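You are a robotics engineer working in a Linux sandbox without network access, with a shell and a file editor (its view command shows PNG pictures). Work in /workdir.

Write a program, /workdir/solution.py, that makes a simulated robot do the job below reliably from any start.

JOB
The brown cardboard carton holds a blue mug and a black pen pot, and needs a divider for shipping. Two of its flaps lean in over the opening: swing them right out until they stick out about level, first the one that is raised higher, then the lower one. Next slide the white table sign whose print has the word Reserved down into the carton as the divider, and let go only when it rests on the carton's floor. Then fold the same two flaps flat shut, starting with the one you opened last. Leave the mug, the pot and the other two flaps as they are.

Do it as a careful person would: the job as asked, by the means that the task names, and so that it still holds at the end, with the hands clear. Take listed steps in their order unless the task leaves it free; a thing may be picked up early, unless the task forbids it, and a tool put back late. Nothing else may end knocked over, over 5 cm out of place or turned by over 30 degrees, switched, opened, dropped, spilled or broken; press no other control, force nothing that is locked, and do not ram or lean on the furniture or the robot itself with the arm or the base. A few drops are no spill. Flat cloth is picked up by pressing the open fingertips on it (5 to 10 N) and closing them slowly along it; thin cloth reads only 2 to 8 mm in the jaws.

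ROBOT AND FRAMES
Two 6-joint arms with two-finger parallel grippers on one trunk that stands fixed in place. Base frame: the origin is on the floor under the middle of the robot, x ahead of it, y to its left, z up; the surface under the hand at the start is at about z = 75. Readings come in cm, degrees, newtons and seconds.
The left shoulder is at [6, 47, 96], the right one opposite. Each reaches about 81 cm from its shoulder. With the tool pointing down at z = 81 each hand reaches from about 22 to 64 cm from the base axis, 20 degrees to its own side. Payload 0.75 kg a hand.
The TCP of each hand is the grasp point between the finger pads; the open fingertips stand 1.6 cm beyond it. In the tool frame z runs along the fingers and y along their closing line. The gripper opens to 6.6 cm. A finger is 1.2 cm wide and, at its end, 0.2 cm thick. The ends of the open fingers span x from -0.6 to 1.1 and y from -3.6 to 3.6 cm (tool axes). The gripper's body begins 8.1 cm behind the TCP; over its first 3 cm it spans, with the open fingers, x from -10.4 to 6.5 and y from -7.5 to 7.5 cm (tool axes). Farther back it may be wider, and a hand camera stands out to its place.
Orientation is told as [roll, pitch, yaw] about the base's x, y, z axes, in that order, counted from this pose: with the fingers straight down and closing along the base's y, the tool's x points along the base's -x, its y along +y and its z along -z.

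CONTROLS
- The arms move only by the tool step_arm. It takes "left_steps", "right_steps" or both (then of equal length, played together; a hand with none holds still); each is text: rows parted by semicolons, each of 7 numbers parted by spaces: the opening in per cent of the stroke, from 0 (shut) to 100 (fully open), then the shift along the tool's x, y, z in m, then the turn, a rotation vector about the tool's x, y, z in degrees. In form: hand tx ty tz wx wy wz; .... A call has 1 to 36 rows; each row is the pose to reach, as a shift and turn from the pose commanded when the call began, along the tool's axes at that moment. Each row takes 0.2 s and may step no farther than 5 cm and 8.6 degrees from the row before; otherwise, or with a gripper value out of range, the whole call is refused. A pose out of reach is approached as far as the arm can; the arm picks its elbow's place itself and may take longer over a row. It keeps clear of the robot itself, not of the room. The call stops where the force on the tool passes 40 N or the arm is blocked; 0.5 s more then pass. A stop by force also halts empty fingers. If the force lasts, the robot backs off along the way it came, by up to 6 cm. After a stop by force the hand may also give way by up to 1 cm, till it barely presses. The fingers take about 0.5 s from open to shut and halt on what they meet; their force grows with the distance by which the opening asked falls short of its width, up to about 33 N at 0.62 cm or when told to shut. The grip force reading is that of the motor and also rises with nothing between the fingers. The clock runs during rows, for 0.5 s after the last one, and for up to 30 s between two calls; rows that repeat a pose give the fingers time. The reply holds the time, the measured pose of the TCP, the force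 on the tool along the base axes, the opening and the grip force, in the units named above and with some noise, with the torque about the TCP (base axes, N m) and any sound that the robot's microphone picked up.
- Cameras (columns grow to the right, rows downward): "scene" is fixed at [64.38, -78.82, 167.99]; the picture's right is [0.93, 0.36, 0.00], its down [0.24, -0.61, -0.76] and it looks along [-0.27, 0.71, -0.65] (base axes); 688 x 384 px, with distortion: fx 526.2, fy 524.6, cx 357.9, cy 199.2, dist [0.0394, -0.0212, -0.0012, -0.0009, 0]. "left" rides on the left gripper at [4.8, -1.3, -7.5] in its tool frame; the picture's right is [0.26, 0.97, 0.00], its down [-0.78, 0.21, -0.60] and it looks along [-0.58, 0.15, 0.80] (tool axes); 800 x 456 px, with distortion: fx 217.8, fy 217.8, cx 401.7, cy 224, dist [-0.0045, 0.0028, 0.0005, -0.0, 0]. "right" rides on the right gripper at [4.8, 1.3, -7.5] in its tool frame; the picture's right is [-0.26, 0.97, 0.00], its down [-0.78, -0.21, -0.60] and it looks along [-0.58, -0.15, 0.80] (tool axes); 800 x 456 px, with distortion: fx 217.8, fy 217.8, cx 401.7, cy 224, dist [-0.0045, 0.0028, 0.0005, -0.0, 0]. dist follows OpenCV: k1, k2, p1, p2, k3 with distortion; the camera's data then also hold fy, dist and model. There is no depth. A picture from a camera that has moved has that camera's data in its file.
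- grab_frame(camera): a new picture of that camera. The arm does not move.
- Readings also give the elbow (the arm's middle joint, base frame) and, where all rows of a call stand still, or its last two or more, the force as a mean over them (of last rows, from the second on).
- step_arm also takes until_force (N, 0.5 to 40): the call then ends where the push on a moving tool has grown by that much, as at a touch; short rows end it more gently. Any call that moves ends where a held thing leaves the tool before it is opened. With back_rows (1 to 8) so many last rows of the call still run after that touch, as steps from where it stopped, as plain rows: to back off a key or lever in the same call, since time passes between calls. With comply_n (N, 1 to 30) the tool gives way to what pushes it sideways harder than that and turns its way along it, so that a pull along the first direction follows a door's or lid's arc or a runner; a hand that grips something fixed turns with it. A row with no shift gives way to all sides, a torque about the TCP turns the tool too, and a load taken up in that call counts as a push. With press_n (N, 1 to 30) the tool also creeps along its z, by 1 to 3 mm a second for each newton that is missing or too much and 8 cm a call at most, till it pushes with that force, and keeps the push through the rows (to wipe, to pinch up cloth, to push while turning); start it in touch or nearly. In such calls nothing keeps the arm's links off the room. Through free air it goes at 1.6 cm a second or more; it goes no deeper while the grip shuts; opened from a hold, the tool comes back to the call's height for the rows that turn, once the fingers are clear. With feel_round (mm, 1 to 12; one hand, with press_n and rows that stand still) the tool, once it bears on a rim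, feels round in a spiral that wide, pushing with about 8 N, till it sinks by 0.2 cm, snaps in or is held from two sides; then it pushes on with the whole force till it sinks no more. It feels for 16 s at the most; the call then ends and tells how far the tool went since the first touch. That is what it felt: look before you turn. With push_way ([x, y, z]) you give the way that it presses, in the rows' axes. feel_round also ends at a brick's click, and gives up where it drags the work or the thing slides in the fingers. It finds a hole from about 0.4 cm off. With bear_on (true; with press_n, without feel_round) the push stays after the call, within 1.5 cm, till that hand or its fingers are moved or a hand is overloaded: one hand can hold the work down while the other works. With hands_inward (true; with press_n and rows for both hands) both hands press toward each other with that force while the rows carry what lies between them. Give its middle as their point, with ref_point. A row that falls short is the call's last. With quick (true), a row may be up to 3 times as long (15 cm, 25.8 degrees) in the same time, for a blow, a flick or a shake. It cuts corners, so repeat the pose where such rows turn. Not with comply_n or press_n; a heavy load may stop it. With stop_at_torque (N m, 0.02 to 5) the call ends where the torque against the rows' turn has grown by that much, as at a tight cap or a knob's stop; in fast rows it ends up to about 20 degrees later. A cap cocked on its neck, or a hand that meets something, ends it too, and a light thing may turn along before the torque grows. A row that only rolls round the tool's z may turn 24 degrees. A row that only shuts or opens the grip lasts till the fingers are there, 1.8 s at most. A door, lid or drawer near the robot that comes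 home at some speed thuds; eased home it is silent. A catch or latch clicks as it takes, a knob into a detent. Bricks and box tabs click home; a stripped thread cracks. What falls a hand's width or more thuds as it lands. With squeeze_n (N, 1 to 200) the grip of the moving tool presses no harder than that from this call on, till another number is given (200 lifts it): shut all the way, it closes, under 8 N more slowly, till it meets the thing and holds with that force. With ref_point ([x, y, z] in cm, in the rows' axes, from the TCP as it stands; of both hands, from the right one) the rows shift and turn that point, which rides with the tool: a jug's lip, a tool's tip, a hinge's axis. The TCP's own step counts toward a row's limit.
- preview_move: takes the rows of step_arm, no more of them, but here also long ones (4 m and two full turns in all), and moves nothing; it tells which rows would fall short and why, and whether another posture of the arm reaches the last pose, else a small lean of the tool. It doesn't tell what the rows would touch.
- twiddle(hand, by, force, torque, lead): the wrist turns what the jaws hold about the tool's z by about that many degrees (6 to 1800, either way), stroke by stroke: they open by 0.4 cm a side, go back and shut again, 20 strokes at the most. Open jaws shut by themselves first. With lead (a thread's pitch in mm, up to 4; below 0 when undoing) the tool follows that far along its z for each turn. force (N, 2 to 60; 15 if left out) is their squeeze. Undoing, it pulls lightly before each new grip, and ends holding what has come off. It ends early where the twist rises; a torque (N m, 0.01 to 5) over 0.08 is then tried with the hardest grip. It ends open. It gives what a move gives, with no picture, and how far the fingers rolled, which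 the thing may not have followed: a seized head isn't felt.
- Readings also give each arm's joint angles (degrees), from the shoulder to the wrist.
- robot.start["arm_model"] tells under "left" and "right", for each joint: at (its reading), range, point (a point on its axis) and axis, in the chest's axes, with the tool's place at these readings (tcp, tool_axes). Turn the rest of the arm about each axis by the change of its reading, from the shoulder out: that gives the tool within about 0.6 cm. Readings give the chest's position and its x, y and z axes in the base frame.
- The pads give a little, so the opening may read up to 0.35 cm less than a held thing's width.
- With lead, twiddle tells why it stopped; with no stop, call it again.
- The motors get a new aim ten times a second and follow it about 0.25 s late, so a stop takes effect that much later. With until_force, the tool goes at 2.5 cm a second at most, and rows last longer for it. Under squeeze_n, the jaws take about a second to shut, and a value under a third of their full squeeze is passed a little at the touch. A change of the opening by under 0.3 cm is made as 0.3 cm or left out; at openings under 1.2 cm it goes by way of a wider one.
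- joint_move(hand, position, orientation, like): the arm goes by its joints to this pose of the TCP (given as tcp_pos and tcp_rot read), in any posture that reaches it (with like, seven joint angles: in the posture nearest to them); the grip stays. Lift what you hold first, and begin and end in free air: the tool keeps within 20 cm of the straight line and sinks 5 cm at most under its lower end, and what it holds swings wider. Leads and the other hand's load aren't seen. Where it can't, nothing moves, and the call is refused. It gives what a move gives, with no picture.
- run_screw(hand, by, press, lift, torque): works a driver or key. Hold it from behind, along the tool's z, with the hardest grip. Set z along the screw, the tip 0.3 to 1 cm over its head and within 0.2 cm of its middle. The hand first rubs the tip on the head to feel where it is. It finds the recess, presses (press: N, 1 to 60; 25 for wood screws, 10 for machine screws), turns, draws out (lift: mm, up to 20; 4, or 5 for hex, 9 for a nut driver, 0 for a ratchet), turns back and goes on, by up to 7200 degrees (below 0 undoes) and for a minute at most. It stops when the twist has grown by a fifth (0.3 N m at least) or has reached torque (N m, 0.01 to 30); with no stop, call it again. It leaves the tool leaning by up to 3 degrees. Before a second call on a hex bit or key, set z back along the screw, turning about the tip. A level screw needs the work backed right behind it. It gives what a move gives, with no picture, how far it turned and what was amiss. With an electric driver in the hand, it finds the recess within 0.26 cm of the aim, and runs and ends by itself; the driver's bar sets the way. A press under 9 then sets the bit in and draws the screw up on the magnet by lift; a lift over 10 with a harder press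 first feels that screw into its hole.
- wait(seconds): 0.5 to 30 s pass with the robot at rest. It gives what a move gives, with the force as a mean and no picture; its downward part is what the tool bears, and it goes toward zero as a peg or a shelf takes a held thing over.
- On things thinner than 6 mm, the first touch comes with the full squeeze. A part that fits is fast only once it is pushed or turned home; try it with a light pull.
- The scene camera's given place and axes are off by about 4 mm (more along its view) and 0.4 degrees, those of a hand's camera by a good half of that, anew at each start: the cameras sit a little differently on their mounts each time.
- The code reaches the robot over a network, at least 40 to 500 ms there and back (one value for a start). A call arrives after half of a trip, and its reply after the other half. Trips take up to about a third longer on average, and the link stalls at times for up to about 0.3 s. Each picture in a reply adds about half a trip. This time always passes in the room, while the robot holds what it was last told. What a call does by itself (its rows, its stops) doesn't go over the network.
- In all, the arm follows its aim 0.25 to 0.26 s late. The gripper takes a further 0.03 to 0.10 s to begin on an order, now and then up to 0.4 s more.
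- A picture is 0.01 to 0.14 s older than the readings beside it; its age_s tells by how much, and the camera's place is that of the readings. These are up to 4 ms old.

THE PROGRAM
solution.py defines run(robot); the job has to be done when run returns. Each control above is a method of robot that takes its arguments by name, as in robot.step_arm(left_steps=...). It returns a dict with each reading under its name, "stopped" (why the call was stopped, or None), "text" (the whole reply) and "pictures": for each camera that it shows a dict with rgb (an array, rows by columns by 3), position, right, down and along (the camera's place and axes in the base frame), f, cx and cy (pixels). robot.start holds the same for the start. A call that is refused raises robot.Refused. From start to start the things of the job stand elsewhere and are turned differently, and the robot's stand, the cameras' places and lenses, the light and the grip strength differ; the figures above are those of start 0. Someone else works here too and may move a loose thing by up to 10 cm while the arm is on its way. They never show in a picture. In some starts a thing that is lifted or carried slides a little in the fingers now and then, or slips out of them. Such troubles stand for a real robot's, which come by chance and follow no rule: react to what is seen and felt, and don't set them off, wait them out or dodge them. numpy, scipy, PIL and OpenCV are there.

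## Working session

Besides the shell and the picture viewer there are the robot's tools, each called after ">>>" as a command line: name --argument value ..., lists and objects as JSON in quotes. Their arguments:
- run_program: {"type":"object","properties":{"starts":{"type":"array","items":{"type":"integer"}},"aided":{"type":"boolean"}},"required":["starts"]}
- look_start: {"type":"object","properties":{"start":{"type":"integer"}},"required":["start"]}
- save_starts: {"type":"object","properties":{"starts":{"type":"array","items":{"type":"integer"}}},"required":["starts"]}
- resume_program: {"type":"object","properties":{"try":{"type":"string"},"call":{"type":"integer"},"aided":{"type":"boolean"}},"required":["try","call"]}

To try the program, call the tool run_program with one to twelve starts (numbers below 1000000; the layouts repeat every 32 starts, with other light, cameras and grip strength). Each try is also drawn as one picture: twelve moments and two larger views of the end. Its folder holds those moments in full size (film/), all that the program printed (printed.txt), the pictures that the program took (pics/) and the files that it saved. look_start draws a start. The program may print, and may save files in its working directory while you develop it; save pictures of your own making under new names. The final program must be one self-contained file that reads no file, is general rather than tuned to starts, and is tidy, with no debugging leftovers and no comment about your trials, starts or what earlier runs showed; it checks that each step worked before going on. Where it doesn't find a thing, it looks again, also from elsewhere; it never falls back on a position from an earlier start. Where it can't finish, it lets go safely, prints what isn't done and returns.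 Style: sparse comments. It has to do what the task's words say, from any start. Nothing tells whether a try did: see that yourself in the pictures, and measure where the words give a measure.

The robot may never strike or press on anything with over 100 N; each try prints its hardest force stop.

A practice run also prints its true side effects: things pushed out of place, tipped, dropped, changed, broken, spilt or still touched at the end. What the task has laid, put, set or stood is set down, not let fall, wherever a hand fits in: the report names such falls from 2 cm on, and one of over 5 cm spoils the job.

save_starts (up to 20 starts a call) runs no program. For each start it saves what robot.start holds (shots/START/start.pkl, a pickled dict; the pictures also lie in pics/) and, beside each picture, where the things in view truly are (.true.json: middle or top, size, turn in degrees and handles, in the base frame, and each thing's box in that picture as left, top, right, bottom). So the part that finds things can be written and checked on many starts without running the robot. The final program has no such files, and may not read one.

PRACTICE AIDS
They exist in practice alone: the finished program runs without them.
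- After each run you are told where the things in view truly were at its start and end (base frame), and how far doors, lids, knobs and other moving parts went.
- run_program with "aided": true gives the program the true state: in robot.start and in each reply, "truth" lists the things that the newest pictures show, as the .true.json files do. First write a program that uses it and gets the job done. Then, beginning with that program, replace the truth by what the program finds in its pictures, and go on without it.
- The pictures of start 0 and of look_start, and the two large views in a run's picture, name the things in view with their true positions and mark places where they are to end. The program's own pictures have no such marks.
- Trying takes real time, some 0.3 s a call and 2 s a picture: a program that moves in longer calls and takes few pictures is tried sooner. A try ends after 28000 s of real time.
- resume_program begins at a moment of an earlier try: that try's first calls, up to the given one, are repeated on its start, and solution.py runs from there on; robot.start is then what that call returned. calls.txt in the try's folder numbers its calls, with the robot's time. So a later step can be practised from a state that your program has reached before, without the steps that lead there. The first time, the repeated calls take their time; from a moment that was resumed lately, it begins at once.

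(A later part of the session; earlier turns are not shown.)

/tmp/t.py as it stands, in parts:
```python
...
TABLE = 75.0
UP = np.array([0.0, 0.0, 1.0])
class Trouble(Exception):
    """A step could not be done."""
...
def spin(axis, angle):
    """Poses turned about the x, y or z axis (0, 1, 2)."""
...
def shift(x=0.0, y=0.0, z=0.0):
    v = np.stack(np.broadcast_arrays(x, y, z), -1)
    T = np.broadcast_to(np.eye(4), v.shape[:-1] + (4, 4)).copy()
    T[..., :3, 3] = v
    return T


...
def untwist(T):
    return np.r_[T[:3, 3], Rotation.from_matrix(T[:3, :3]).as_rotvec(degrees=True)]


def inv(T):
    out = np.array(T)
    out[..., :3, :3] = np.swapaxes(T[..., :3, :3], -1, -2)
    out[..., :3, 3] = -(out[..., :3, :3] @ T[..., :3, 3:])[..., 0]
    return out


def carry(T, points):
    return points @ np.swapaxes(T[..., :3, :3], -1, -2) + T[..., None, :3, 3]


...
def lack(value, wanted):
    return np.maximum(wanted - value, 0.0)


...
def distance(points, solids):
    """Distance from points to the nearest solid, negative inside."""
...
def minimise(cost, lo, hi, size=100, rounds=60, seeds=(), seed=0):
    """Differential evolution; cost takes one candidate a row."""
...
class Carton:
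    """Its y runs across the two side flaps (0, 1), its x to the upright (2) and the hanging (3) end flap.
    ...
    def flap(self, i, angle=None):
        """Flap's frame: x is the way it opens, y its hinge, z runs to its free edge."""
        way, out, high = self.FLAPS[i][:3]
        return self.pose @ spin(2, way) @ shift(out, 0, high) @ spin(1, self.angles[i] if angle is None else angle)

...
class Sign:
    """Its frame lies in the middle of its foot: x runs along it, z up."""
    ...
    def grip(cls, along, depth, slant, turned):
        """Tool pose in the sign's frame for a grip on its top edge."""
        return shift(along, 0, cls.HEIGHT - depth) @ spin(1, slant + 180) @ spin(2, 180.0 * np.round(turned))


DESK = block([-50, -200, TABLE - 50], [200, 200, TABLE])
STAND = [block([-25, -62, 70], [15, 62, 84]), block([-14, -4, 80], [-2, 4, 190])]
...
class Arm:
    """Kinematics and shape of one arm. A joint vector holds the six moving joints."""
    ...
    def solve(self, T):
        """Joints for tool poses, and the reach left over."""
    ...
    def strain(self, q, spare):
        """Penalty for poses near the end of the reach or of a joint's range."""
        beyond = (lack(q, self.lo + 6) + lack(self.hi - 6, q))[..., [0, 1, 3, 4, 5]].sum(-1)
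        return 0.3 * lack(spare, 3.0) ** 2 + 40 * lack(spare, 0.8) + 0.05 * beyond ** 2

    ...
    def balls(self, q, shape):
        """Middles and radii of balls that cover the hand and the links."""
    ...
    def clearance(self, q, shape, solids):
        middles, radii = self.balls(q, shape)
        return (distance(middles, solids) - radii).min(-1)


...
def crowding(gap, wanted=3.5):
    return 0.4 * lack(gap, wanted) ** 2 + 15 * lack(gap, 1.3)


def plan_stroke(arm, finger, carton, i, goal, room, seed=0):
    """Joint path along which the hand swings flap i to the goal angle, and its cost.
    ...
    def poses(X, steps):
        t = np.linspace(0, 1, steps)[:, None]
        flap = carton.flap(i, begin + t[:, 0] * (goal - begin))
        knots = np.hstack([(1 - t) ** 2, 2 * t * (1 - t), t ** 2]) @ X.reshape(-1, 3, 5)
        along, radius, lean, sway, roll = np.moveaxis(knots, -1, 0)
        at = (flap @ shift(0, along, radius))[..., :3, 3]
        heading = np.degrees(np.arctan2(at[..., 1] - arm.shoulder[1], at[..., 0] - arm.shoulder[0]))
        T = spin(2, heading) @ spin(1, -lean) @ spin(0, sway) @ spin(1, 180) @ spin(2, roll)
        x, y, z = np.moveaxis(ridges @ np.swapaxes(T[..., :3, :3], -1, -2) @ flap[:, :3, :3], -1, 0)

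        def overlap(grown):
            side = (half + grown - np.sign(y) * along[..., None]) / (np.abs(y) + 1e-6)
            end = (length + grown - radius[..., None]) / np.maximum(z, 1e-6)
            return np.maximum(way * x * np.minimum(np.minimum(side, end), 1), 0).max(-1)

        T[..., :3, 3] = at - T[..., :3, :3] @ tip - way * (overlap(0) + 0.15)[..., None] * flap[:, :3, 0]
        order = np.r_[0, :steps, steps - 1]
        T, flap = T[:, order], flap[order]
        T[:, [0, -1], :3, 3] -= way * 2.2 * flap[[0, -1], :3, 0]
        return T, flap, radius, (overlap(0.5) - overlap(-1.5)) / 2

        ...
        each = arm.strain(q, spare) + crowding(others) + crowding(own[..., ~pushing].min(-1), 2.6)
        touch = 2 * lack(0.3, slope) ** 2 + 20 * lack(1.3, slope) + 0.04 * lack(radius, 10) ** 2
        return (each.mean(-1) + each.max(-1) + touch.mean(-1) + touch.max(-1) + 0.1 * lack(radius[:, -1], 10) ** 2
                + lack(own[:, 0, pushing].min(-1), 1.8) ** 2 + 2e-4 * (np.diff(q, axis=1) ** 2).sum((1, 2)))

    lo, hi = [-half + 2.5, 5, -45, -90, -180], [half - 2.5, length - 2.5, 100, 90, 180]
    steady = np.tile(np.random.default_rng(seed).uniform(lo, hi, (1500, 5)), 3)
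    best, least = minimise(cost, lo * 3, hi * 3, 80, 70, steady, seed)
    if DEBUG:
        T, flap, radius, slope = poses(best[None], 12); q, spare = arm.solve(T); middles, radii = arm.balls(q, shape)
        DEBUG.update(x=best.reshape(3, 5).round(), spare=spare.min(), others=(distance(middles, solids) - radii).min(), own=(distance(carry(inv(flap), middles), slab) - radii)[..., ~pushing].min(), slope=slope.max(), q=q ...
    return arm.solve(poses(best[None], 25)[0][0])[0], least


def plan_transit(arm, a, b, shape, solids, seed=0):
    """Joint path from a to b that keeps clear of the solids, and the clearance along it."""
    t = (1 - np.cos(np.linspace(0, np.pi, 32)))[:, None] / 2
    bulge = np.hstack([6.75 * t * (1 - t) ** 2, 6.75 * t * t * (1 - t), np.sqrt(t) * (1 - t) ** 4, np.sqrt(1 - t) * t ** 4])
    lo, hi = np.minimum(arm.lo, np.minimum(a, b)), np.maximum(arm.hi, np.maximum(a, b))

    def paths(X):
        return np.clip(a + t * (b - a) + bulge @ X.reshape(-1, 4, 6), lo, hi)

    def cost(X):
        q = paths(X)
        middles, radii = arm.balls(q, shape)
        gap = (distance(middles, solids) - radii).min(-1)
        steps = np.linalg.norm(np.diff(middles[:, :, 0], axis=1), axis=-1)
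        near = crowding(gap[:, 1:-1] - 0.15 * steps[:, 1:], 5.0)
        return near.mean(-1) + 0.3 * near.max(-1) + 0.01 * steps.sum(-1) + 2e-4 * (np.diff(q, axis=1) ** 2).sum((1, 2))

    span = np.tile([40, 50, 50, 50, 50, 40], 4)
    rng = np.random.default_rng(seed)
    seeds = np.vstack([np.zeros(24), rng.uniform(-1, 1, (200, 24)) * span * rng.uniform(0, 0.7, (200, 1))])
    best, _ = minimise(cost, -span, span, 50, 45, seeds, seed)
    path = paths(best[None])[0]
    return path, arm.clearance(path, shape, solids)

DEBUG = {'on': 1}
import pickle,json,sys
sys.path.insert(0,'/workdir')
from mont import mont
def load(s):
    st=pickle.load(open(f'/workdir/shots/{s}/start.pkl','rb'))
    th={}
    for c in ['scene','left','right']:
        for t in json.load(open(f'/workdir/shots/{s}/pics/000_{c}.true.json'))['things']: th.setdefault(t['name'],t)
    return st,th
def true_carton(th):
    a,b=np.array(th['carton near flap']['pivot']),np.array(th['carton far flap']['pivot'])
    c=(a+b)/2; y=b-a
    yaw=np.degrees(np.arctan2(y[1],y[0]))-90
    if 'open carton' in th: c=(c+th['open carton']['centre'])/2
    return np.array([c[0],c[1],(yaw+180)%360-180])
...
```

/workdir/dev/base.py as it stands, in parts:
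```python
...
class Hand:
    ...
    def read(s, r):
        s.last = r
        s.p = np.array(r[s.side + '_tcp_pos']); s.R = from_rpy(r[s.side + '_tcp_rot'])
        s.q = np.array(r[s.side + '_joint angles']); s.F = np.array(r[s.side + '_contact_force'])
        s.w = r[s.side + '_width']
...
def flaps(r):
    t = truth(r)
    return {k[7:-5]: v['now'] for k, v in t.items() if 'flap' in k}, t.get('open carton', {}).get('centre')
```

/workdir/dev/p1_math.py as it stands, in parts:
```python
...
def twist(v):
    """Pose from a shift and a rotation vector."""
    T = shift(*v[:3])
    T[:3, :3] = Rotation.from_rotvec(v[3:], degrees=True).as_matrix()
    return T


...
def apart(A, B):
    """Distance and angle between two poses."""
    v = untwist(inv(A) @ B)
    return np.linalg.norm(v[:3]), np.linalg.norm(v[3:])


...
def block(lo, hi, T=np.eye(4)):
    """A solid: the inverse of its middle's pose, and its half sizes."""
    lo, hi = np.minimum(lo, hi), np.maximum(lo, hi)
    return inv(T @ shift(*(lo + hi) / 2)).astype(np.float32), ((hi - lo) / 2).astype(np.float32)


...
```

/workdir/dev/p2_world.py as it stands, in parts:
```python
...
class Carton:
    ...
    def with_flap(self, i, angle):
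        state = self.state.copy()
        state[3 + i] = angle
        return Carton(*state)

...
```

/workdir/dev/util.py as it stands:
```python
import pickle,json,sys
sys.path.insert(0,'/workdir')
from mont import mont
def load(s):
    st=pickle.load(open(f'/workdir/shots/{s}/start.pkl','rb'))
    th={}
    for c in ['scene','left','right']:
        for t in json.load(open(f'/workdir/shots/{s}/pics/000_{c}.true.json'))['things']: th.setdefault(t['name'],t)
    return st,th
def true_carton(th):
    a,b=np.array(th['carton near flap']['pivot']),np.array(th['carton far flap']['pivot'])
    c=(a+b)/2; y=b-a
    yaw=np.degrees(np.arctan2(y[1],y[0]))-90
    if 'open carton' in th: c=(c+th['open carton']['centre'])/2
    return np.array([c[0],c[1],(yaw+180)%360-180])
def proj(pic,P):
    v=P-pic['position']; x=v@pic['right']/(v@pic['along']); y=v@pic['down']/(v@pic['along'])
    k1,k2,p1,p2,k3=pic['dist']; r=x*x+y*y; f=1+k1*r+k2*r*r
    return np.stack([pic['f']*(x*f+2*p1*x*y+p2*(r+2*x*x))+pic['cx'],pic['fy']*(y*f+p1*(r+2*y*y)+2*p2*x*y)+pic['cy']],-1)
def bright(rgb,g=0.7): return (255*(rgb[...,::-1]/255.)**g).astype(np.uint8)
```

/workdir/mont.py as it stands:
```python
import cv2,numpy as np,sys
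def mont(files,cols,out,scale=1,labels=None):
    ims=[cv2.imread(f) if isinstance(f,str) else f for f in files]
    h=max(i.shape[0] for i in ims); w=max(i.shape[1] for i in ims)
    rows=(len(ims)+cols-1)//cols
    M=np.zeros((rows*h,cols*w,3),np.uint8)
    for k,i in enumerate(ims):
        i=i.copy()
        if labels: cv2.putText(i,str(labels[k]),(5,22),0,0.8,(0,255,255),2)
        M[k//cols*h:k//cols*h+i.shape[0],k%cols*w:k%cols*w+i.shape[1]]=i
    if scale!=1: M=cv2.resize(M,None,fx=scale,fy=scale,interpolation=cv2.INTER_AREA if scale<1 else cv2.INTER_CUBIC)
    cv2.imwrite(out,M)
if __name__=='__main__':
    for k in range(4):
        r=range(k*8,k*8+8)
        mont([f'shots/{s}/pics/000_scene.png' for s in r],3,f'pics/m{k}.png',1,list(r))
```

```bash
cd /workdir; python3 - <<'E'
p=open('dev/p3_plan.py').read()
p=p.replace("        T[:, [0, -1], :3, 3] -= way * 2.2 * flap[[0, -1], :3, 0]\n","        for end in (0, -1):\n            T[:, end, :3, 3] -= way * 2.2 * flap[end, :3, 0]\n")
open('dev/p3_plan.py','w').write(p)
E
cat dev/p1_math.py dev/p2_world.py dev/p3_plan.py dev/util.py dev/t5.py > /tmp/t.py;  export OMP_NUM_THREADS=1 OPENBLAS_NUM_THREADS=1; (python3 /tmp/t.py 0 > /tmp/a.txt 2>&1 & python3 /tmp/t.py 1 > /tmp/b.txt 2>&1; wait); cat /tmp/a.txt /tmp/b.txt | sort -n
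```

```text
 1 2 |  72 ro   0.0 |  45 ro   0.0 |  18 r-   0.5 |  -9 ro   0.0 | -36 ro   0.0 | -63 ro   0.0
 4 1 | -60 lo   0.0 | -38 lo   0.0 | -16 lo   0.1 |   6 ro   0.0 |  28 ro   0.0 |  50 ro   0.0
 9 1 | -60 l+   0.6 | -38 lo   0.1 | -16 lo   0.0 |   6 lo   0.0 |  28 l+   0.8 |  50 lo   0.0
10 0 | -35 ro   0.1 | -14 ro   0.0 |   8 l+   0.7 |  29 lo   0.3 |  51 lo   0.0 |  72 lo   0.0
10 1 | -60 r+  11.0 (0.9 1.9 1.0 0.7) | -38 r+   0.1 | -16 ro   0.1 |   6 ro   0.0 |  28 ro   0.0 |  50 ro   0.0
10 3 |  94 lo   0.5 |  63 lo   0.0 |  33 lo   0.0 |   2 l+   0.0 | -29 ro   1.0 | -59 ro   0.0
11 1 | -60 r+   0.0 | -38 ro   0.0 | -16 ro   0.0 |   6 ro   0.0 |  28 lo   0.8 |  50 lo   0.0
11 3 |  94 r+  96.0 (6.1 -1.6 0.0 0.0) |  63 r-  31.6 (1.5 1.2 0.3 0.7) |  33 r-   5.7 (2.0 1.7 1.3 0.6) |   2 r+   0.2 | -29 ro   0.1 | -59 ro   0.0
12 2 |  72 l+   0.1 |  45 lo   0.5 |  18 lo   0.0 |  -9 lo   0.0 | -36 lo   0.0 | -63 ro   0.0
14 1 | -60 r+   0.2 | -38 lo   0.8 | -16 lo   0.0 |   6 lo   0.0 |  28 lo   0.0 |  50 lo   0.0
14 3 |  94 lo   0.5 |  63 lo   0.1 |  33 l-   2.0 |   2 r+   0.3 | -29 lo   0.4 | -59 l-   1.0
17 3 |  94 r+   5.4 (2.4 1.3 1.6 0.6) |  63 r-   1.5 |  33 r+   0.1 |   2 r+   0.0 | -29 ro   0.0 | -59 ro   0.0
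18 2 |  72 l+   0.4 |  45 l+   0.0 |  18 lo   0.1 |  -9 lo   0.0 | -36 lo   0.0 | -63 lo   0.8
22 2 |  72 ro   0.8 |  45 ro   0.5 |  18 r-   5.9 (1.2 1.2 1.9 0.9) |  -9 ro   0.6 | -36 l+   0.1 | -63 lo   0.1
24 3 |  94 r-  19.7 (1.1 0.9 1.3 0.7) |  63 r-   3.5 |  33 r+   0.5 |   2 r+   0.1 | -29 ro   0.0 | -59 ro   0.0
25 3 |  94 l+   0.1 |  63 lo   0.1 |  33 lo   0.0 |   2 lo   0.0 | -29 lo   0.0 | -59 lo   0.0
28 0 | -35 l-   0.4 | -14 lo   0.3 |   8 lo   0.0 |  29 lo   0.0 |  51 lo   0.0 |  72 lo   0.0
28 1 | -60 lo   0.0 | -38 lo   0.0 | -16 lo   0.1 |   6 ro   0.0 |  28 ro   0.0 |  50 ro   0.0
29 1 | -60 lo   0.1 | -38 ro   0.0 | -16 ro   0.0 |   6 ro   0.0 |  28 ro   0.0 |  50 ro   0.0
30 2 |  72 r-   0.2 |  45 ro   1.0 |  18 r+   0.2 |  -9 ro   0.1 | -36 ro   0.0 | -63 ro   0.0
```

```bash
cd /workdir; python3 - <<'E'
p=open('dev/p3_plan.py').read()
p=p.replace("\nDEBUG = {'on': 1}\n","")
a=p.index("    if DEBUG:"); b=p.index("    return arm.solve(poses(best[None], 25)")
p=p[:a]+p[b:]
p=p.replace("def plan_transit",'''def plan_swing(arms, carton, i, goal, room):
    """The longest good stroke toward the goal: arm, finger, joint path and the angle it ends at."""
    begin, found = carton.angles[i], []
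    parts = max(1, min(6, round(abs(goal - begin) / 25)))
    for share in np.arange(parts, 0, -1) / parts:
        end = begin + share * (goal - begin)
        middle = carton.flap(i, (begin + end) / 2)[:3, 3]
        for finger in (0, 1, -1):
            for arm in sorted(arms, key=lambda arm: np.linalg.norm(middle - arm.shoulder)):
                if np.linalg.norm(middle - arm.shoulder) > 88:
                    continue
                path, cost = plan_stroke(arm, finger, carton, i, end, room)
                found.append((cost + 0.3 * abs(finger) + 3 * (1 - share) + (share < 1), arm, finger, path, end))
                best = min(found, key=lambda option: option[0])
                if best[0] < 1.2 + 3 * (1 - share) + (share < 1):
                    return best
    if not found:
        raise Trouble('the flap is out of reach')
    return best


def plan_transit''')
p+='''

def pose_cost(arm, T, shape, solids):
    q, spare = arm.solve(T)
    return arm.strain(q, spare) + crowding(arm.clearance(q, shape, solids), 3.0)


def hand_gap(A, a, B, b):
    """Least gap between two sets of balls carried by the poses A and B."""
    between = carry(A, a[:, :3])[..., :, None, :] - carry(B, b[:, :3])[..., None, :, :]
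    return (np.linalg.norm(between, axis=-1) - a[:, 3, None] - b[:, 3]).min((-1, -2))


def places(carton, count):
    """Poses for the sign between the mug and the pot, with a cost for being off the ideal."""
    rng = np.random.default_rng(0)
    off = rng.uniform(-1, 1, (count, 4)) * np.linspace(0, 1, count)[:, None] ** 0.5 * [1.5, 2.0, 20, 9]
    off = np.vstack([off, off])
    T = (carton.pose @ shift(off[:, 0], off[:, 1], Carton.FLOOR + Sign.FOOT * np.sin(np.radians(np.abs(off[:, 3]))))
         @ spin(2, off[:, 2] + np.repeat([90, -90], count)) @ spin(0, off[:, 3]))
    gap = (distance(carry(T, Sign.BALLS[:, :3]), carton.solids()) - Sign.BALLS[:, 3]).min(-1)
    return T, ((off / [1.2, 1.5, 9, 3.5]) ** 2).sum(-1) + 2 * lack(gap, 2.6) ** 2


def place_costs(arm, grips, carton, room, count):
    """For each grip, the best place for the sign and its cost."""
    T, off = places(carton, count)
    tools = T @ grips[:, None]
    cost = off + sum(arm.strain(*arm.solve(shift(0, 0, up) @ tools)) for up in (-0.5, 3))
    good = cost < cost.min(1, keepdims=True) + 12
    good &= cost < cost.min() + 60
    cost[~good] = 1e3
    q = arm.solve(tools[good])[0]
    cost[good] += crowding(arm.clearance(q, arm.shape(2.0), carton.solids() + room), 3.0)
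    return T[cost.argmin(1)], cost.min(1)


def way_out(sign, carton):
    """The short level shift after which the sign can be lifted past the flaps."""
    heading, far = np.meshgrid(np.radians(np.arange(0, 360, 15)), np.arange(0, 22, 1.5))
    moves = np.stack([far * np.cos(heading), far * np.sin(heading), 0 * far], -1).reshape(-1, 1, 1, 3)
    points, solids = carry(sign, Sign.BALLS[:, :3]), carton.solids()
    sliding = distance(points + moves * np.linspace(0, 1, 6)[:, None, None], solids).min(-1)
    rising = distance(points + moves + UP * np.arange(0, 16, 2)[:, None, None], solids).min((1, 2))
    cost = 0.1 * far.ravel() + lack(rising, 3.0) ** 2 + 3 * lack(sliding.min(1), min(sliding[0, 0], 2.0))
    return shift(*moves[cost.argmin(), 0, 0])


def all_grips(arm):
    """Grips on the sign's top edge, and what speaks against each."""
    along, depth, slant, turned = np.reshape(np.meshgrid(
        np.linspace(-8, 8, 9), [2.0, 3.2], np.linspace(-50, 50, 11), [0, 1]), (4, -1))
    grips = Sign.grip(along, depth, slant, turned)
    gap = (distance(carry(grips, Arm.BODY[:, :3]), Sign.solids(np.eye(4))) - Arm.BODY[:, 3]).min(-1)
    cost = (along / 6) ** 2 + (slant / 45) ** 2 + 0.3 * (3.2 - depth) + 2 * lack(gap, 1.8) ** 2
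    return grips[gap > 0.8], cost[gap > 0.8]


def pick_costs(arm, grips, sign, carton, room):
    out, solids, shape = way_out(sign, carton), carton.solids() + room, arm.shape(Arm.OPEN)
    tools = sign @ grips
    return (pose_cost(arm, tools, shape, solids) + pose_cost(arm, tools @ shift(0, 0, -6), shape, solids)
            + arm.strain(*arm.solve(shift(0, 0, 3) @ out @ tools)))


def plan_sign(arms, sign, carton, room):
    """Which arm picks the sign up and by which grip, and which one sets it down."""
    grips, own = all_grips(arms[0])
    pick = [own + pick_costs(arm, grips, sign, carton, room) for arm in arms]
    place = [place_costs(arm, grips, carton, room, 120)[1] for arm in arms]
    gap = np.array([hand_gap(grip, arms[0].shape(), grips, arms[0].shape(Arm.OPEN)) for grip in grips])
    options = []
    for a, arm in enumerate(arms):
        direct = pick[a] + place[a]
        options.append((direct.min(), arm, grips[direct.argmin()], arm, None))
        passed = 4 + pick[a][:, None] + own + place[1 - a] + crowding(gap, 4.0)
        first, second = np.unravel_index(passed.argmin(), passed.shape)
        options.append((passed.min(), arm, grips[first], arms[1 - a], grips[second]))
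    return min(options, key=lambda option: option[0])


def plan_handover(giver, held, taker, grip, solids):
    """Pose of the sign at which both hands reach their grips, and its cost."""
    holding, opened = giver.shape(0, held), taker.shape(Arm.OPEN)

    def pose(X):
        return shift(*X[:, :3].T) @ spin(2, X[:, 3]) @ spin(1, X[:, 4]) @ spin(0, X[:, 5])

    def cost(X):
        T = pose(X)
        total = ((X[:, 4:] / [25, 12]) ** 2).sum(-1) + 0.03 * (X[:, 2] - TABLE)
        clouds = []
        for arm, tool, shape in ((giver, T @ inv(held), holding), (taker, T @ grip, opened),
                                 (taker, T @ grip @ shift(0, 0, -7), opened)):
            q, spare = arm.solve(tool)
            middles, radii = arm.balls(q, shape)
            total += arm.strain(q, spare - 2) + crowding((distance(middles, solids) - radii).min(-1), 5.0)
            clouds.append((middles[:, -9:], radii[-9:]))
        (a, ra), (b, rb) = clouds[:2]
        return total + crowding((np.linalg.norm(a[:, :, None] - b[:, None], axis=-1) - ra[:, None] - rb).min((1, 2)), 6)

    lo, hi = [22, -30, TABLE + 4, -200, -40, -30], [60, 30, 125, 200, 40, 30]
    best, least = minimise(cost, lo, hi, 100, 50, np.random.default_rng(0).uniform(lo, hi, (1500, 6)))
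    return pose(best[None])[0], least


'''
open('dev/p3_plan.py','w').write(p)
E
cat > dev/t6.py <<'E'
import time
np.set_printoptions(linewidth=200,precision=1,suppress=True)
def gp(g): return (round(g[0,3]),round(Sign.HEIGHT-g[2,3],1),round(np.degrees(np.arctan2(-g[0,2],-g[2,2]))),int(g[1,1]<0))
for s in range(int(sys.argv[1]),32,2):
    st,th=load(s); C=Carton(*true_carton(th),95,72,3,128.2)
    g=th['table sign']; S=shift(*g['centre'][:2],TABLE)@spin(2,g['yaw'])
    arms=[Arm(st,k) for k in('left','right')]; room=[DESK]+STAND
    t0=time.time()
    c,A,ga,B,gb=plan_sign(arms,S,C,room)
    line=f'{s:2d} {c:5.1f} {A.side[0]} {gp(ga)} pick {pick_costs(A,ga[None],S,C,room)[0]:.1f} out {way_out(S,C)[:2,3]}'
    if gb is not None:
        T,hc=plan_handover(A,inv(ga),B,gb,C.solids()+room); line+=f' -> {B.side[0]} {gp(gb)} at {untwist(T)[:3]} {hc:.1f}'
    g=ga if gb is None else gb
    T,pc=place_costs(B,g[None],C,room,2000); L=inv(C.pose)@T[0]
    line+=f" place {pc[0]:.1f} {L[:2,3]} yaw {np.degrees(np.arcsin(L[0,0])):.0f} lean {np.degrees(np.arccos(L[2,2])):.0f} spare {B.solve(T[0]@g)[1]:.1f}"
    print(line,round(time.time()-t0),flush=True)
E
cat dev/p1_math.py dev/p2_world.py dev/p3_plan.py dev/util.py dev/t6.py > /tmp/t.py;  export OMP_NUM_THREADS=1 OPENBLAS_NUM_THREADS=1; (python3 /tmp/t.py 0 > /tmp/a.txt 2>&1 & python3 /tmp/t.py 1 > /tmp/b.txt 2>&1; wait); cat /tmp/a.txt /tmp/b.txt | sort -n
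```

```text
 0   0.7 l (-4, np.float64(3.2), 0, 0) pick 0.0 out [-3.1 11.6] place 0.2 [-0.1  0.1] yaw -0 lean 0 spare 8.3 2
 1   6.9 l (-6, np.float64(2.0), -40, 0) pick 0.0 out [0. 0.] -> r (4, np.float64(3.2), 0, 0) at [22.  -0.5 92.5] 0.5 place 0.3 [ 0.  -0.1] yaw 0 lean 0 spare 9.1 3
 2  10.0 l (6, np.float64(3.2), 20, 0) pick 0.0 out [0. 0.] -> r (-4, np.float64(2.0), -30, 0) at [22.6 14.5 85.2] 0.3 place 2.7 [0.1 1.3] yaw 7 lean 1 spare 2.6 2
 3   1.1 l (-2, np.float64(2.0), -20, 0) pick 0.0 out [0. 0.] place 0.2 [-0.1 -0.1] yaw -0 lean 0 spare 2.7 2
 4   1.4 l (-6, np.float64(2.0), 0, 0) pick 0.0 out [0.  4.5] place 0.0 [-0.   0.2] yaw 0 lean 0 spare 4.5 2
 5   6.8 l (-6, np.float64(2.0), -40, 0) pick 0.0 out [1.3 0.7] -> r (4, np.float64(3.2), 0, 0) at [ 34.9 -12.   93.2] 0.6 place 0.2 [-0.   0.1] yaw -1 lean 0 spare 15.8 3
 6   8.6 l (4, np.float64(3.2), 30, 0) pick 0.0 out [0.  4.5] -> r (-8, np.float64(2.0), -10, 1) at [23.8 -0.2 80.1] 0.2 place 1.1 [-0.4 -0.2] yaw 5 lean 1 spare 2.7 2
 7   8.1 l (-8, np.float64(3.2), -30, 1) pick 0.0 out [0. 0.] -> r (4, np.float64(2.0), 20, 1) at [22.6 10.7 84. ] 0.3 place 0.9 [0.1 0.7] yaw 1 lean 0 spare 3.2 2
 8   7.2 l (-6, np.float64(2.0), -30, 0) pick 0.0 out [-1.1  1.1] -> r (6, np.float64(3.2), 0, 0) at [23.7  9.2 83.2] 0.3 place 0.4 [ 0.  -0.1] yaw 0 lean 0 spare 12.8 3
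 9   7.9 l (8, np.float64(3.2), 50, 1) pick 0.5 out [1.2 4.3] -> r (-2, np.float64(3.2), 0, 1) at [ 41.5 -18.6  94. ] 0.6 place 0.2 [-0.1  0.1] yaw -0 lean 0 spare 5.5 2
10   6.8 l (-6, np.float64(2.0), -40, 0) pick 0.0 out [0. 0.] -> r (4, np.float64(3.2), 0, 0) at [24.6  0.5 80.1] 0.2 place 0.2 [-0.1 -0.1] yaw -0 lean 0 spare 4.4 2
11   6.8 l (-6, np.float64(2.0), -40, 0) pick 0.0 out [0. 0.] -> r (4, np.float64(3.2), 0, 0) at [31.7  7.4 81.5] 0.3 place 0.2 [-0.1 -0.1] yaw -0 lean 0 spare 8.3 3
12   9.1 l (8, np.float64(3.2), 20, 0) pick 0.4 out [0. 0.] -> r (-4, np.float64(2.0), -20, 0) at [29.9 10.8 80.1] 0.2 place 0.8 [0.1 0.7] yaw -1 lean 0 spare 14.8 2
13   7.4 l (-8, np.float64(3.2), -40, 0) pick 0.2 out [0. 0.] -> r (4, np.float64(3.2), 0, 0) at [ 37.  -17.1  96. ] 0.6 place 0.2 [-0.   0.1] yaw -1 lean 0 spare 5.4 2
14   6.8 l (-6, np.float64(2.0), -40, 0) pick 0.0 out [0. 0.] -> r (4, np.float64(3.2), 0, 0) at [ 38.7 -13.6  93.6] 0.6 place 0.2 [-0.1 -0.1] yaw -0 lean 0 spare 4.6 2
15   8.5 l (-6, np.float64(3.2), -30, 1) pick 0.0 out [7.2 1.9] -> r (6, np.float64(2.0), 10, 0) at [22.7  5.  80.5] 0.2 place 1.5 [-0.4 -0.1] yaw -5 lean 2 spare 2.6 2
16   7.2 l (-6, np.float64(2.0), -30, 0) pick 0.0 out [5.3 5.3] -> r (6, np.float64(3.2), 0, 0) at [27.8  9.7 82.2] 0.3 place 0.4 [ 0.  -0.1] yaw 0 lean 0 spare 7.5 3
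17   5.6 r (4, np.float64(2.0), 30, 1) pick 0.0 out [0. 0.] place 2.0 [-0.3 -1.5] yaw -2 lean 1 spare 24.0 2
18   6.9 l (6, np.float64(2.0), 40, 1) pick 0.0 out [0. 0.] -> r (-4, np.float64(3.2), 0, 1) at [22.  -0.  89.1] 0.4 place 0.2 [-0.2 -0.1] yaw -0 lean 0 spare 3.0 2
19  26.0 l (8, np.float64(2.0), 40, 1) pick 0.0 out [-2.2  3.9] place 22.9 [ 0.2 -0.2] yaw -2 lean 1 spare 4.2 2
20   6.8 l (6, np.float64(2.0), 40, 1) pick 0.0 out [0. 0.] -> r (-4, np.float64(3.2), 0, 1) at [ 35.  -13.7  97.2] 0.7 place 0.2 [-0.1 -0.1] yaw 0 lean 0 spare 6.7 3
21   0.3 l (0, np.float64(3.2), 0, 0) pick 0.0 out [0. 0.] place 0.2 [-0.1 -0.1] yaw 0 lean 0 spare 3.1 3
22   4.3 r (-4, np.float64(2.0), -30, 0) pick 0.1 out [0. 0.] place 2.4 [0.2 1.4] yaw -5 lean 1 spare 16.9 2
23   4.1 l (4, np.float64(2.0), 20, 1) pick 0.0 out [0.  1.5] place 2.4 [-0.2 -0.2] yaw -7 lean 2 spare 2.5 2
24   6.8 l (6, np.float64(2.0), 40, 1) pick 0.0 out [0. 0.] -> r (-4, np.float64(3.2), 0, 1) at [30.9 -5.5 80.1] 0.2 place 0.2 [-0.1  0.1] yaw -0 lean 0 spare 12.6 2
25   0.9 l (-2, np.float64(2.0), -20, 0) pick 0.0 out [0. 0.] place 0.1 [-0.1  0.1] yaw -0 lean 0 spare 3.4 2
26   6.8 l (-6, np.float64(2.0), -40, 0) pick 0.0 out [0. 0.] -> r (4, np.float64(3.2), 0, 0) at [ 38.3 -13.5  94.6] 0.6 place 0.2 [-0.   0.1] yaw -1 lean 0 spare 6.2 2
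27   9.8 l (-6, np.float64(2.0), -30, 0) pick 0.0 out [0. 0.] -> r (6, np.float64(3.2), 0, 0) at [23.3 -4.5 80.1] 0.2 place 2.7 [-0.7  0.4] yaw -3 lean 3 spare 2.2 2
28   0.9 l (-2, np.float64(2.0), -20, 0) pick 0.0 out [-0.8  2.9] place 0.1 [-0.1  0.1] yaw -0 lean 0 spare 4.1 2
29   6.6 l (-8, np.float64(2.0), -10, 1) pick 0.0 out [-1.2  4.3] place 3.6 [ 0.4 -0.7] yaw -6 lean 2 spare 1.7 2
30   6.8 l (-6, np.float64(2.0), -40, 0) pick 0.0 out [0. 0.] -> r (4, np.float64(3.2), 0, 0) at [23.3  6.5 86. ] 0.4 place 0.2 [-0.   0.1] yaw -1 lean 0 spare 19.9 3
31   6.8 l (6, np.float64(2.0), 40, 1) pick 0.0 out [0. 0.] -> r (-4, np.float64(3.2), 0, 1) at [24.5  3.2 80.1] 0.2 place 0.2 [-0.1  0.1] yaw -0 lean 0 spare 6.1 2
```

```bash
cd /workdir; cat > dev/e3.py <<'E'
import pickle
LOG = []
FLIP = spin(1, 180)
def read_pose(r, side):
    T = shift(*r[side + '_tcp_pos'])
    T[:3, :3] = Rotation.from_euler('xyz', r[side + '_tcp_rot'], degrees=True).as_matrix()
    return T @ FLIP

class Hand(Arm):
    def __init__(s, robot, side):
        super().__init__(robot.start, side)
        s.robot = robot; s.read(robot.start); s.aim = s.pose.copy(); s.grip = 100; s.held = None
        s.goal = s.q.copy()
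        s.home = np.array([-10, -35, 100, 0, 110, -10.])
    def read(s, r):
        global LAST
        LAST = r
        s.pose = read_pose(r, s.side); s.q = np.delete(r[s.side + '_joint angles'], 2); s.width = r[s.side + '_width']; s.force = np.array(r[s.side + '_contact_force'])
    def sync(s):
        T = s.tool(s.goal)
        r = s.robot.joint_move(hand=s.side, position=T[:3, 3].tolist(), orientation=Rotation.from_matrix((T @ FLIP)[:3, :3]).as_euler('xyz', degrees=True).tolist(), like=np.insert(s.goal, 2, 0).tolist())
        s.read(r); s.aim = T
    def follow(s, path, pace=3.0, chunk=36, tag='', hold=0, **kw):
        path = np.vstack([s.goal, path]); T = s.tool(path)
        d = np.array([apart(a, b) for a, b in zip(T, T[1:])])
        load = np.r_[0, np.cumsum(np.maximum(np.maximum(d[:, 0] / pace, d[:, 1] / min(7.5, 3 * pace)), np.abs(np.diff(path, axis=0)).max(1) / 9) + 1e-6)]
        at = np.linspace(0, load[-1], int(np.ceil(load[-1])) + 1)[1:]
        qs = np.array([np.interp(at, load, j) for j in path.T]).T
        qs = np.vstack([qs] + [qs[-1]] * hold)
        for k in range(0, len(qs), chunk):
            part = qs[k:k + chunk]; Ts = s.tool(part)
            rows = ';'.join('%.1f %.5f %.5f %.5f %.3f %.3f %.3f' % (s.grip, *(untwist(inv(s.aim) @ t) / [100, 100, 100, 1, 1, 1])) for t in Ts)
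            r = s.robot.step_arm(**{s.side + '_steps': rows}, **kw); s.read(r)
            LOG.append(dict(side=s.side, before=s.goal, rows=part, q=s.q, F=s.force, tag=tag, held=s.held is not None, text=r['text'], truth=r.get('truth')))
            s.aim, s.goal = Ts[-1], part[-1]
            extra = [l for l in r['text'].split('\n') if not l.startswith(('t:', 'left_', 'right_', 'chest', 'left joints', 'right joints'))]
            if r['stopped'] or extra: print('NOTE', tag, r['stopped'], extra)
            if r['stopped']:
                s.aim, s.goal = s.pose.copy(), s.q.copy(); return False
        return True
    def line(s, T, **kw):
        v = untwist(inv(s.tool(s.goal)) @ T)
        return s.follow(s.solve(np.array([s.tool(s.goal) @ twist(v * t) for t in np.linspace(0, 1, 8)[1:]]))[0], **kw)
    def jaws(s, grip):
        s.grip = grip; s.follow(s.goal[None], hold=3, tag='jaws')
    def go(s, q, solids, **kw):
        path, gap = plan_transit(s, s.goal, q, s.shape(6.6 * s.grip / 100, s.held), solids)
        print('  transit', s.side, 'gap %.1f %.1f %.1f' % (gap[0], gap.min(), gap[-1]))
        return s.follow(path, **kw)
    def solids(s):
        m, r = s.balls(s.goal, s.shape(s.width))
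        return [block(c - k, c + k) for c, k in zip(m[12:], r[12:])]
    def show(s, tag):
        print(tag, s.side, 't', LAST['t'], 'err', np.round(s.pose[:3, 3] - s.aim[:3, 3], 1), '%.1f deg' % apart(s.pose, s.aim)[1], 'F', s.force, 'w', s.width, brief())

KNOWN = {}
def truth():
    for t in LAST.get('truth', []): KNOWN[t['name']] = t
    return KNOWN
def brief():
    t = truth(); g = t['table sign']
    return [t['carton %s flap' % k]['now'] for k in ('near', 'far', 'wall') if 'carton %s flap' % k in t], t['carton far flap']['pivot'][:2], g['centre'], g['yaw'], g['tilt']
def true_carton():
    t = truth(); a, b = np.array(t['carton near flap']['pivot']), np.array(t['carton far flap']['pivot'])
    return Carton(*((a + b) / 2)[:2], np.degrees(np.arctan2(*(b - a)[[1, 0]])) - 90, t['carton near flap']['now'], t['carton far flap']['now'], 3, 128.2)
def true_sign():
    g = truth()['table sign']; return shift(*g['centre'][:2], g['centre'][2] - 5.4) @ spin(2, g['yaw'])
PICS = []
def snap(robot, tag, *cams):
    global LAST
    for c in cams:
        LAST = robot.grab_frame(camera=c); truth()
        PICS.append(dict(tag=tag, cam=c, r=LAST))

def run(robot):
    try: job(robot)
    finally: pickle.dump((LOG, PICS), open('log.pkl', 'wb'))

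def job(robot):
    np.set_printoptions(linewidth=200, precision=1, suppress=True)
    arms = [Hand(robot, k) for k in ('left', 'right')]
    room = [DESK] + STAND
    for h in arms:
        h.line(shift(0, 0, 3) @ h.pose) if h.solve(shift(0, 0, 3) @ h.pose)[1] > 1 else None
        h.go(h.home, true_carton().solids() + room); h.sync()
    def swing(i, goal, extra):
        for _ in range(5):
            snap(robot, 'flap', 'scene'); C = true_carton()
            if abs(C.angles[i] - goal) < 6: return
            cost, h, finger, path, end = plan_swing(arms, C, i, goal, room + extra)
            print('swing', i, C.angles[i], end, h.side, finger, 'cost %.1f' % cost)
            h.grip = 100 * abs(finger)
            h.go(path[0], C.solids() + room + extra); h.show('ready'); snap(robot, 'ready', 'scene', h.side)
            for k in range(1, 26, 5):
                h.follow(path[k:k + 5], pace=1.5, tag='stroke'); h.show('  a=%.0f' % (C.angles[i] + (end - C.angles[i]) * (k + 3) / 24))
            h.follow(path[-1:], tag='off'); h.show('off')
            h.go(h.home, C.with_flap(i, end).solids() + room + extra)
    swing(0, 95, Sign.solids(true_sign())); swing(1, 71, Sign.solids(true_sign()))
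    C, S = true_carton(), true_sign(); solids = C.solids() + room
    cost, A, ga, B, gb = plan_sign(arms, S, C, room)
    print('sign', cost, A.side, untwist(ga), B.side, gb is not None and untwist(gb))
    A.grip = 100
    A.go(A.solve(S @ ga @ shift(0, 0, -6))[0], solids + Sign.solids(S)); A.show('pre'); snap(robot, 'pregrasp', 'scene', A.side)
    A.line(S @ ga, pace=1.5); A.show('at'); snap(robot, 'grasp', A.side); A.jaws(0); A.show('shut'); A.held = inv(ga)
    A.line(shift(0, 0, 0.8) @ way_out(S, C) @ S @ ga, pace=1.5); A.show('out')
    A.line(shift(0, 0, 3) @ A.aim, pace=1.5); A.show('up'); snap(robot, 'up', 'scene', A.side)
    if gb is not None:
        T, hc = plan_handover(A, A.held, B, gb, solids)
        A.go(A.solve(T @ ga)[0], solids); A.show('offer'); print(untwist(T))
        T = A.pose @ A.held
        B.grip = 100; B.go(B.solve(T @ gb @ shift(0, 0, -7))[0], solids + A.solids() + Sign.solids(T)); B.show('pre'); snap(robot, 'pretake', 'scene', B.side)
        B.line(T @ gb, pace=1.5); B.show('at'); B.jaws(0); B.show('shut'); snap(robot, 'both', 'scene'); A.jaws(100); A.held = None; B.held = inv(B.pose) @ T
        A.line(A.aim @ shift(0, 0, -6)); A.go(A.home, solids + B.solids() + Sign.solids(T)); B.show('taken'); snap(robot, 'taken', 'scene', B.side)
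    T, pc = place_costs(B, inv(B.held)[None], C, room, 2000); tool = T[0] @ inv(B.held)
    print('place', pc, untwist(T[0]))
    B.go(B.solve(shift(0, 0, 3) @ tool)[0], solids, pace=2); B.show('over'); snap(robot, 'over', 'scene', B.side, (arms[0] if B is arms[1] else arms[1]).side)
    for z in (2, 1, 0.5, 0, -0.5, -1, -1.5):
        B.line(shift(0, 0, z) @ tool, tag='down'); B.show('z=%.1f' % z)
    B.jaws(35); B.held = None; B.show('open')
    B.line(B.aim @ shift(0, 0, -5)); B.go(B.home, solids + Sign.solids(T[0])); B.show('left')
    swing(1, -90, Sign.solids(T[0])); swing(0, -90, Sign.solids(T[0]))
    snap(robot, 'end', 'scene')
E
cat dev/p1_math.py dev/p2_world.py dev/p3_plan.py dev/e3.py > solution.py
```

```text
(no output)
```

>>> run_program --starts '[1]' --aided true

```text
start 1: the program ran to its end; ended at 197 s after 102 calls; force stops 0; side effects: sign on the floor; sign was dropped, not set down; picture: runs/007_start1/film.png
truly, at the start (base frame, cm): carton near flap middle [40.9, -12.2, 94.0], turned to -35.1 degrees (shut -90.0, open 104.0); carton far flap middle [57.0, -21.8, 91.9], turned to -60.2 degrees (shut -90.0, open 72.0); table sign middle [52.6, 21.8, 80.4], turned 14.0 degrees; carton wall flap middle [42.3, -30.0, 96.6], turned to 3.0 degrees (shut -90.0, open 3.0); pen pot middle [44.9, -25.7, 80.3], turned -121.0 degrees; open carton middle [49.8, -17.5, 82.0], turned -121.0 degrees; mug middle [56.2, -10.3, 80.1], turned -31.0 degrees; carton room flap middle [59.6, -1.0, 85.0], turned to 128.2 degrees (shut -90.0, open 128.0); place card middle [35.0, -47.1, 75.1], turned -85.0 degrees
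truly, at the end (base frame, cm): carton near flap middle [42.3, -14.8, 88.5], turned to -90.0 degrees (shut -90.0, open 104.0); carton far flap middle [55.1, -22.6, 88.5], turned to -90.0 degrees (shut -90.0, open 72.0); table sign middle [33.4, -7.8, 5.4], turned -136.0 degrees; carton wall flap middle [41.1, -31.1, 96.6], turned to 2.9 degrees (shut -90.0, open 3.0); place card middle [35.0, -47.1, 75.1], turned -85.0 degrees
truly, parts that move: carton near flap turns from -90 (shut) to 104 (open) degrees: -35.1 at the start, -90 to 98.2 on the way, -90 at the end; carton far flap turns from -90 (shut) to 72 (open) degrees: -60.2 at the start, -90 to 72 on the way, -90 at the end; carton wall flap turns from -90 (shut) to 3 (open) degrees: 3 at the start, 2.9 to 3 on the way, 2.9 at the end; carton room flap turns from -90 (shut) to 128 (open) degrees: 128.2 at the start, 128.2 to 128.8 on the way, 128.8 at the end; left cable flap turns from 0 (shut) to 100 (open) degrees: -0 at the start, -0 to -0 on the way, -0 at the end
 28.4, 3.0], [62.3, -25.0], [33.4, -7.8, 5.4], -136.0, 0)
off right t 143.5 err [-0.2  0.1 -0.7] 1.0 deg F [-19.6   5.1   3.8] w 0.0 ([98.0, 27.3, 3.0], [62.3, -25.0], [33.4, -7.8, 5.4], -136.0, 0)
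  transit right gap 2.1 2.1 22.4
swing 1 27.3 -90.0 right -1 cost 1.6
  transit right gap 22.4 1.3 1.3
ready right t 158.0 err [ 0.1 -0.2 -0.3] 0.2 deg F [ 1.1 -0.2  3.8] w 6.55 ([98.0, 27.3, 3.0], [62.3, -25.0], [33.4, -7.8, 5.4], -136.0, 0)
  a=8 right t 160.2 err [ 0.  -0.2 -3.2] 3.3 deg F [ 0.1 -0.1 -8. ] w 6.55 ([98.0, 9.6, 3.0], [62.3, -25.0], [33.4, -7.8, 5.4], -136.0, 0)
  a=-17 right t 161.6 err [ 0.2 -0.1 -2.8] 2.6 deg F [25.5 12.6  2.7] w 6.55 ([98.0, -21.9, 3.0], [62.3, -25.0], [33.4, -7.8, 5.4], -136.0, 0)
  a=-41 right t 162.9 err [ 0.1 -0.1 -2.7] 2.7 deg F [24.4 12.5  1.1] w 6.55 ([98.1, -54.2, 3.0], [62.3, -25.0], [33.4, -7.8, 5.4], -136.0, 0)
  a=-66 right t 164.1 err [-0.1 -0.2 -2.5] 2.8 deg F [22.1 13.2 -1.1] w 6.55 ([98.1, -81.0, 3.0], [62.3, -25.0], [33.4, -7.8, 5.4], -136.0, 0)
NOTE stroke None ['heard: thud']
  a=-90 right t 165.5 err [0.4 0.4 0.2] 1.6 deg F [20.  14.1 13. ] w 6.61 ([98.2, -90.0, 2.9], [61.5, -25.7], [33.4, -7.8, 5.4], -136.0, 0)
off right t 166.3 err [-0.4 -0.2 -1.8] 2.1 deg F [-7.7 -4.7 -4.3] w 6.55 ([98.2, -90.0, 2.9], [60.9, -26.2], [33.4, -7.8, 5.4], -136.0, 0)
  transit right gap 2.2 2.2 22.4
swing 0 98.2 -89.99999999999999 left 0 cost 1.2
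  transit left gap 22.4 1.6 1.6
ready left t 179.9 err [-0.2  0.4 -0.7] 1.3 deg F [-10.    5.8   8.4] w 0.0 ([98.2, -90.0, 2.9], [60.9, -26.2], [33.4, -7.8, 5.4], -136.0, 0)
  a=67 left t 182.2 err [-0.1  0.4 -2.4] 2.5 deg F [ 13.6  -7.2 -11.5] w 0.0 ([80.2, -90.0, 2.9], [60.9, -26.2], [33.4, -7.8, 5.4], -136.0, 0)
  a=28 left t 183.8 err [-0.1  0.3 -2.8] 3.5 deg F [ 0.9  1.1 -9.3] w 0.0 ([34.0, -90.0, 2.9], [60.9, -26.2], [33.4, -7.8, 5.4], -136.0, 0)
  a=-12 left t 185.6 err [-0.1  0.3 -0.8] 1.1 deg F [-13.6  11.6   0.2] w 0.0 ([-13.5, -90.0, 2.9], [60.9, -26.2], [33.4, -7.8, 5.4], -136.0, 0)
  a=-51 left t 187.6 err [-0.1  0.4 -1. ] 1.2 deg F [-15.9  14.8   1.7] w 0.0 ([-52.9, -90.0, 2.9], [60.9, -26.2], [33.4, -7.8, 5.4], -136.0, 0)
NOTE stroke None ['heard: thud']
  a=-90 left t 189.9 err [ 0.1  0.4 -0.4] 0.5 deg F [-17.   21.7   2.3] w 0.0 ([-90.0, -90.0, 2.9], [60.9, -26.2], [33.4, -7.8, 5.4], -136.0, 0)
off left t 190.7 err [-0.   0.4 -2. ] 1.9 deg F [-12.7  16.2  -3.7] w 0.0 ([-90.0, -90.0, 2.9], [60.9, -26.2], [33.4, -7.8, 5.4], -136.0, 0)
  transit left gap 1.9 1.9 22.4
```

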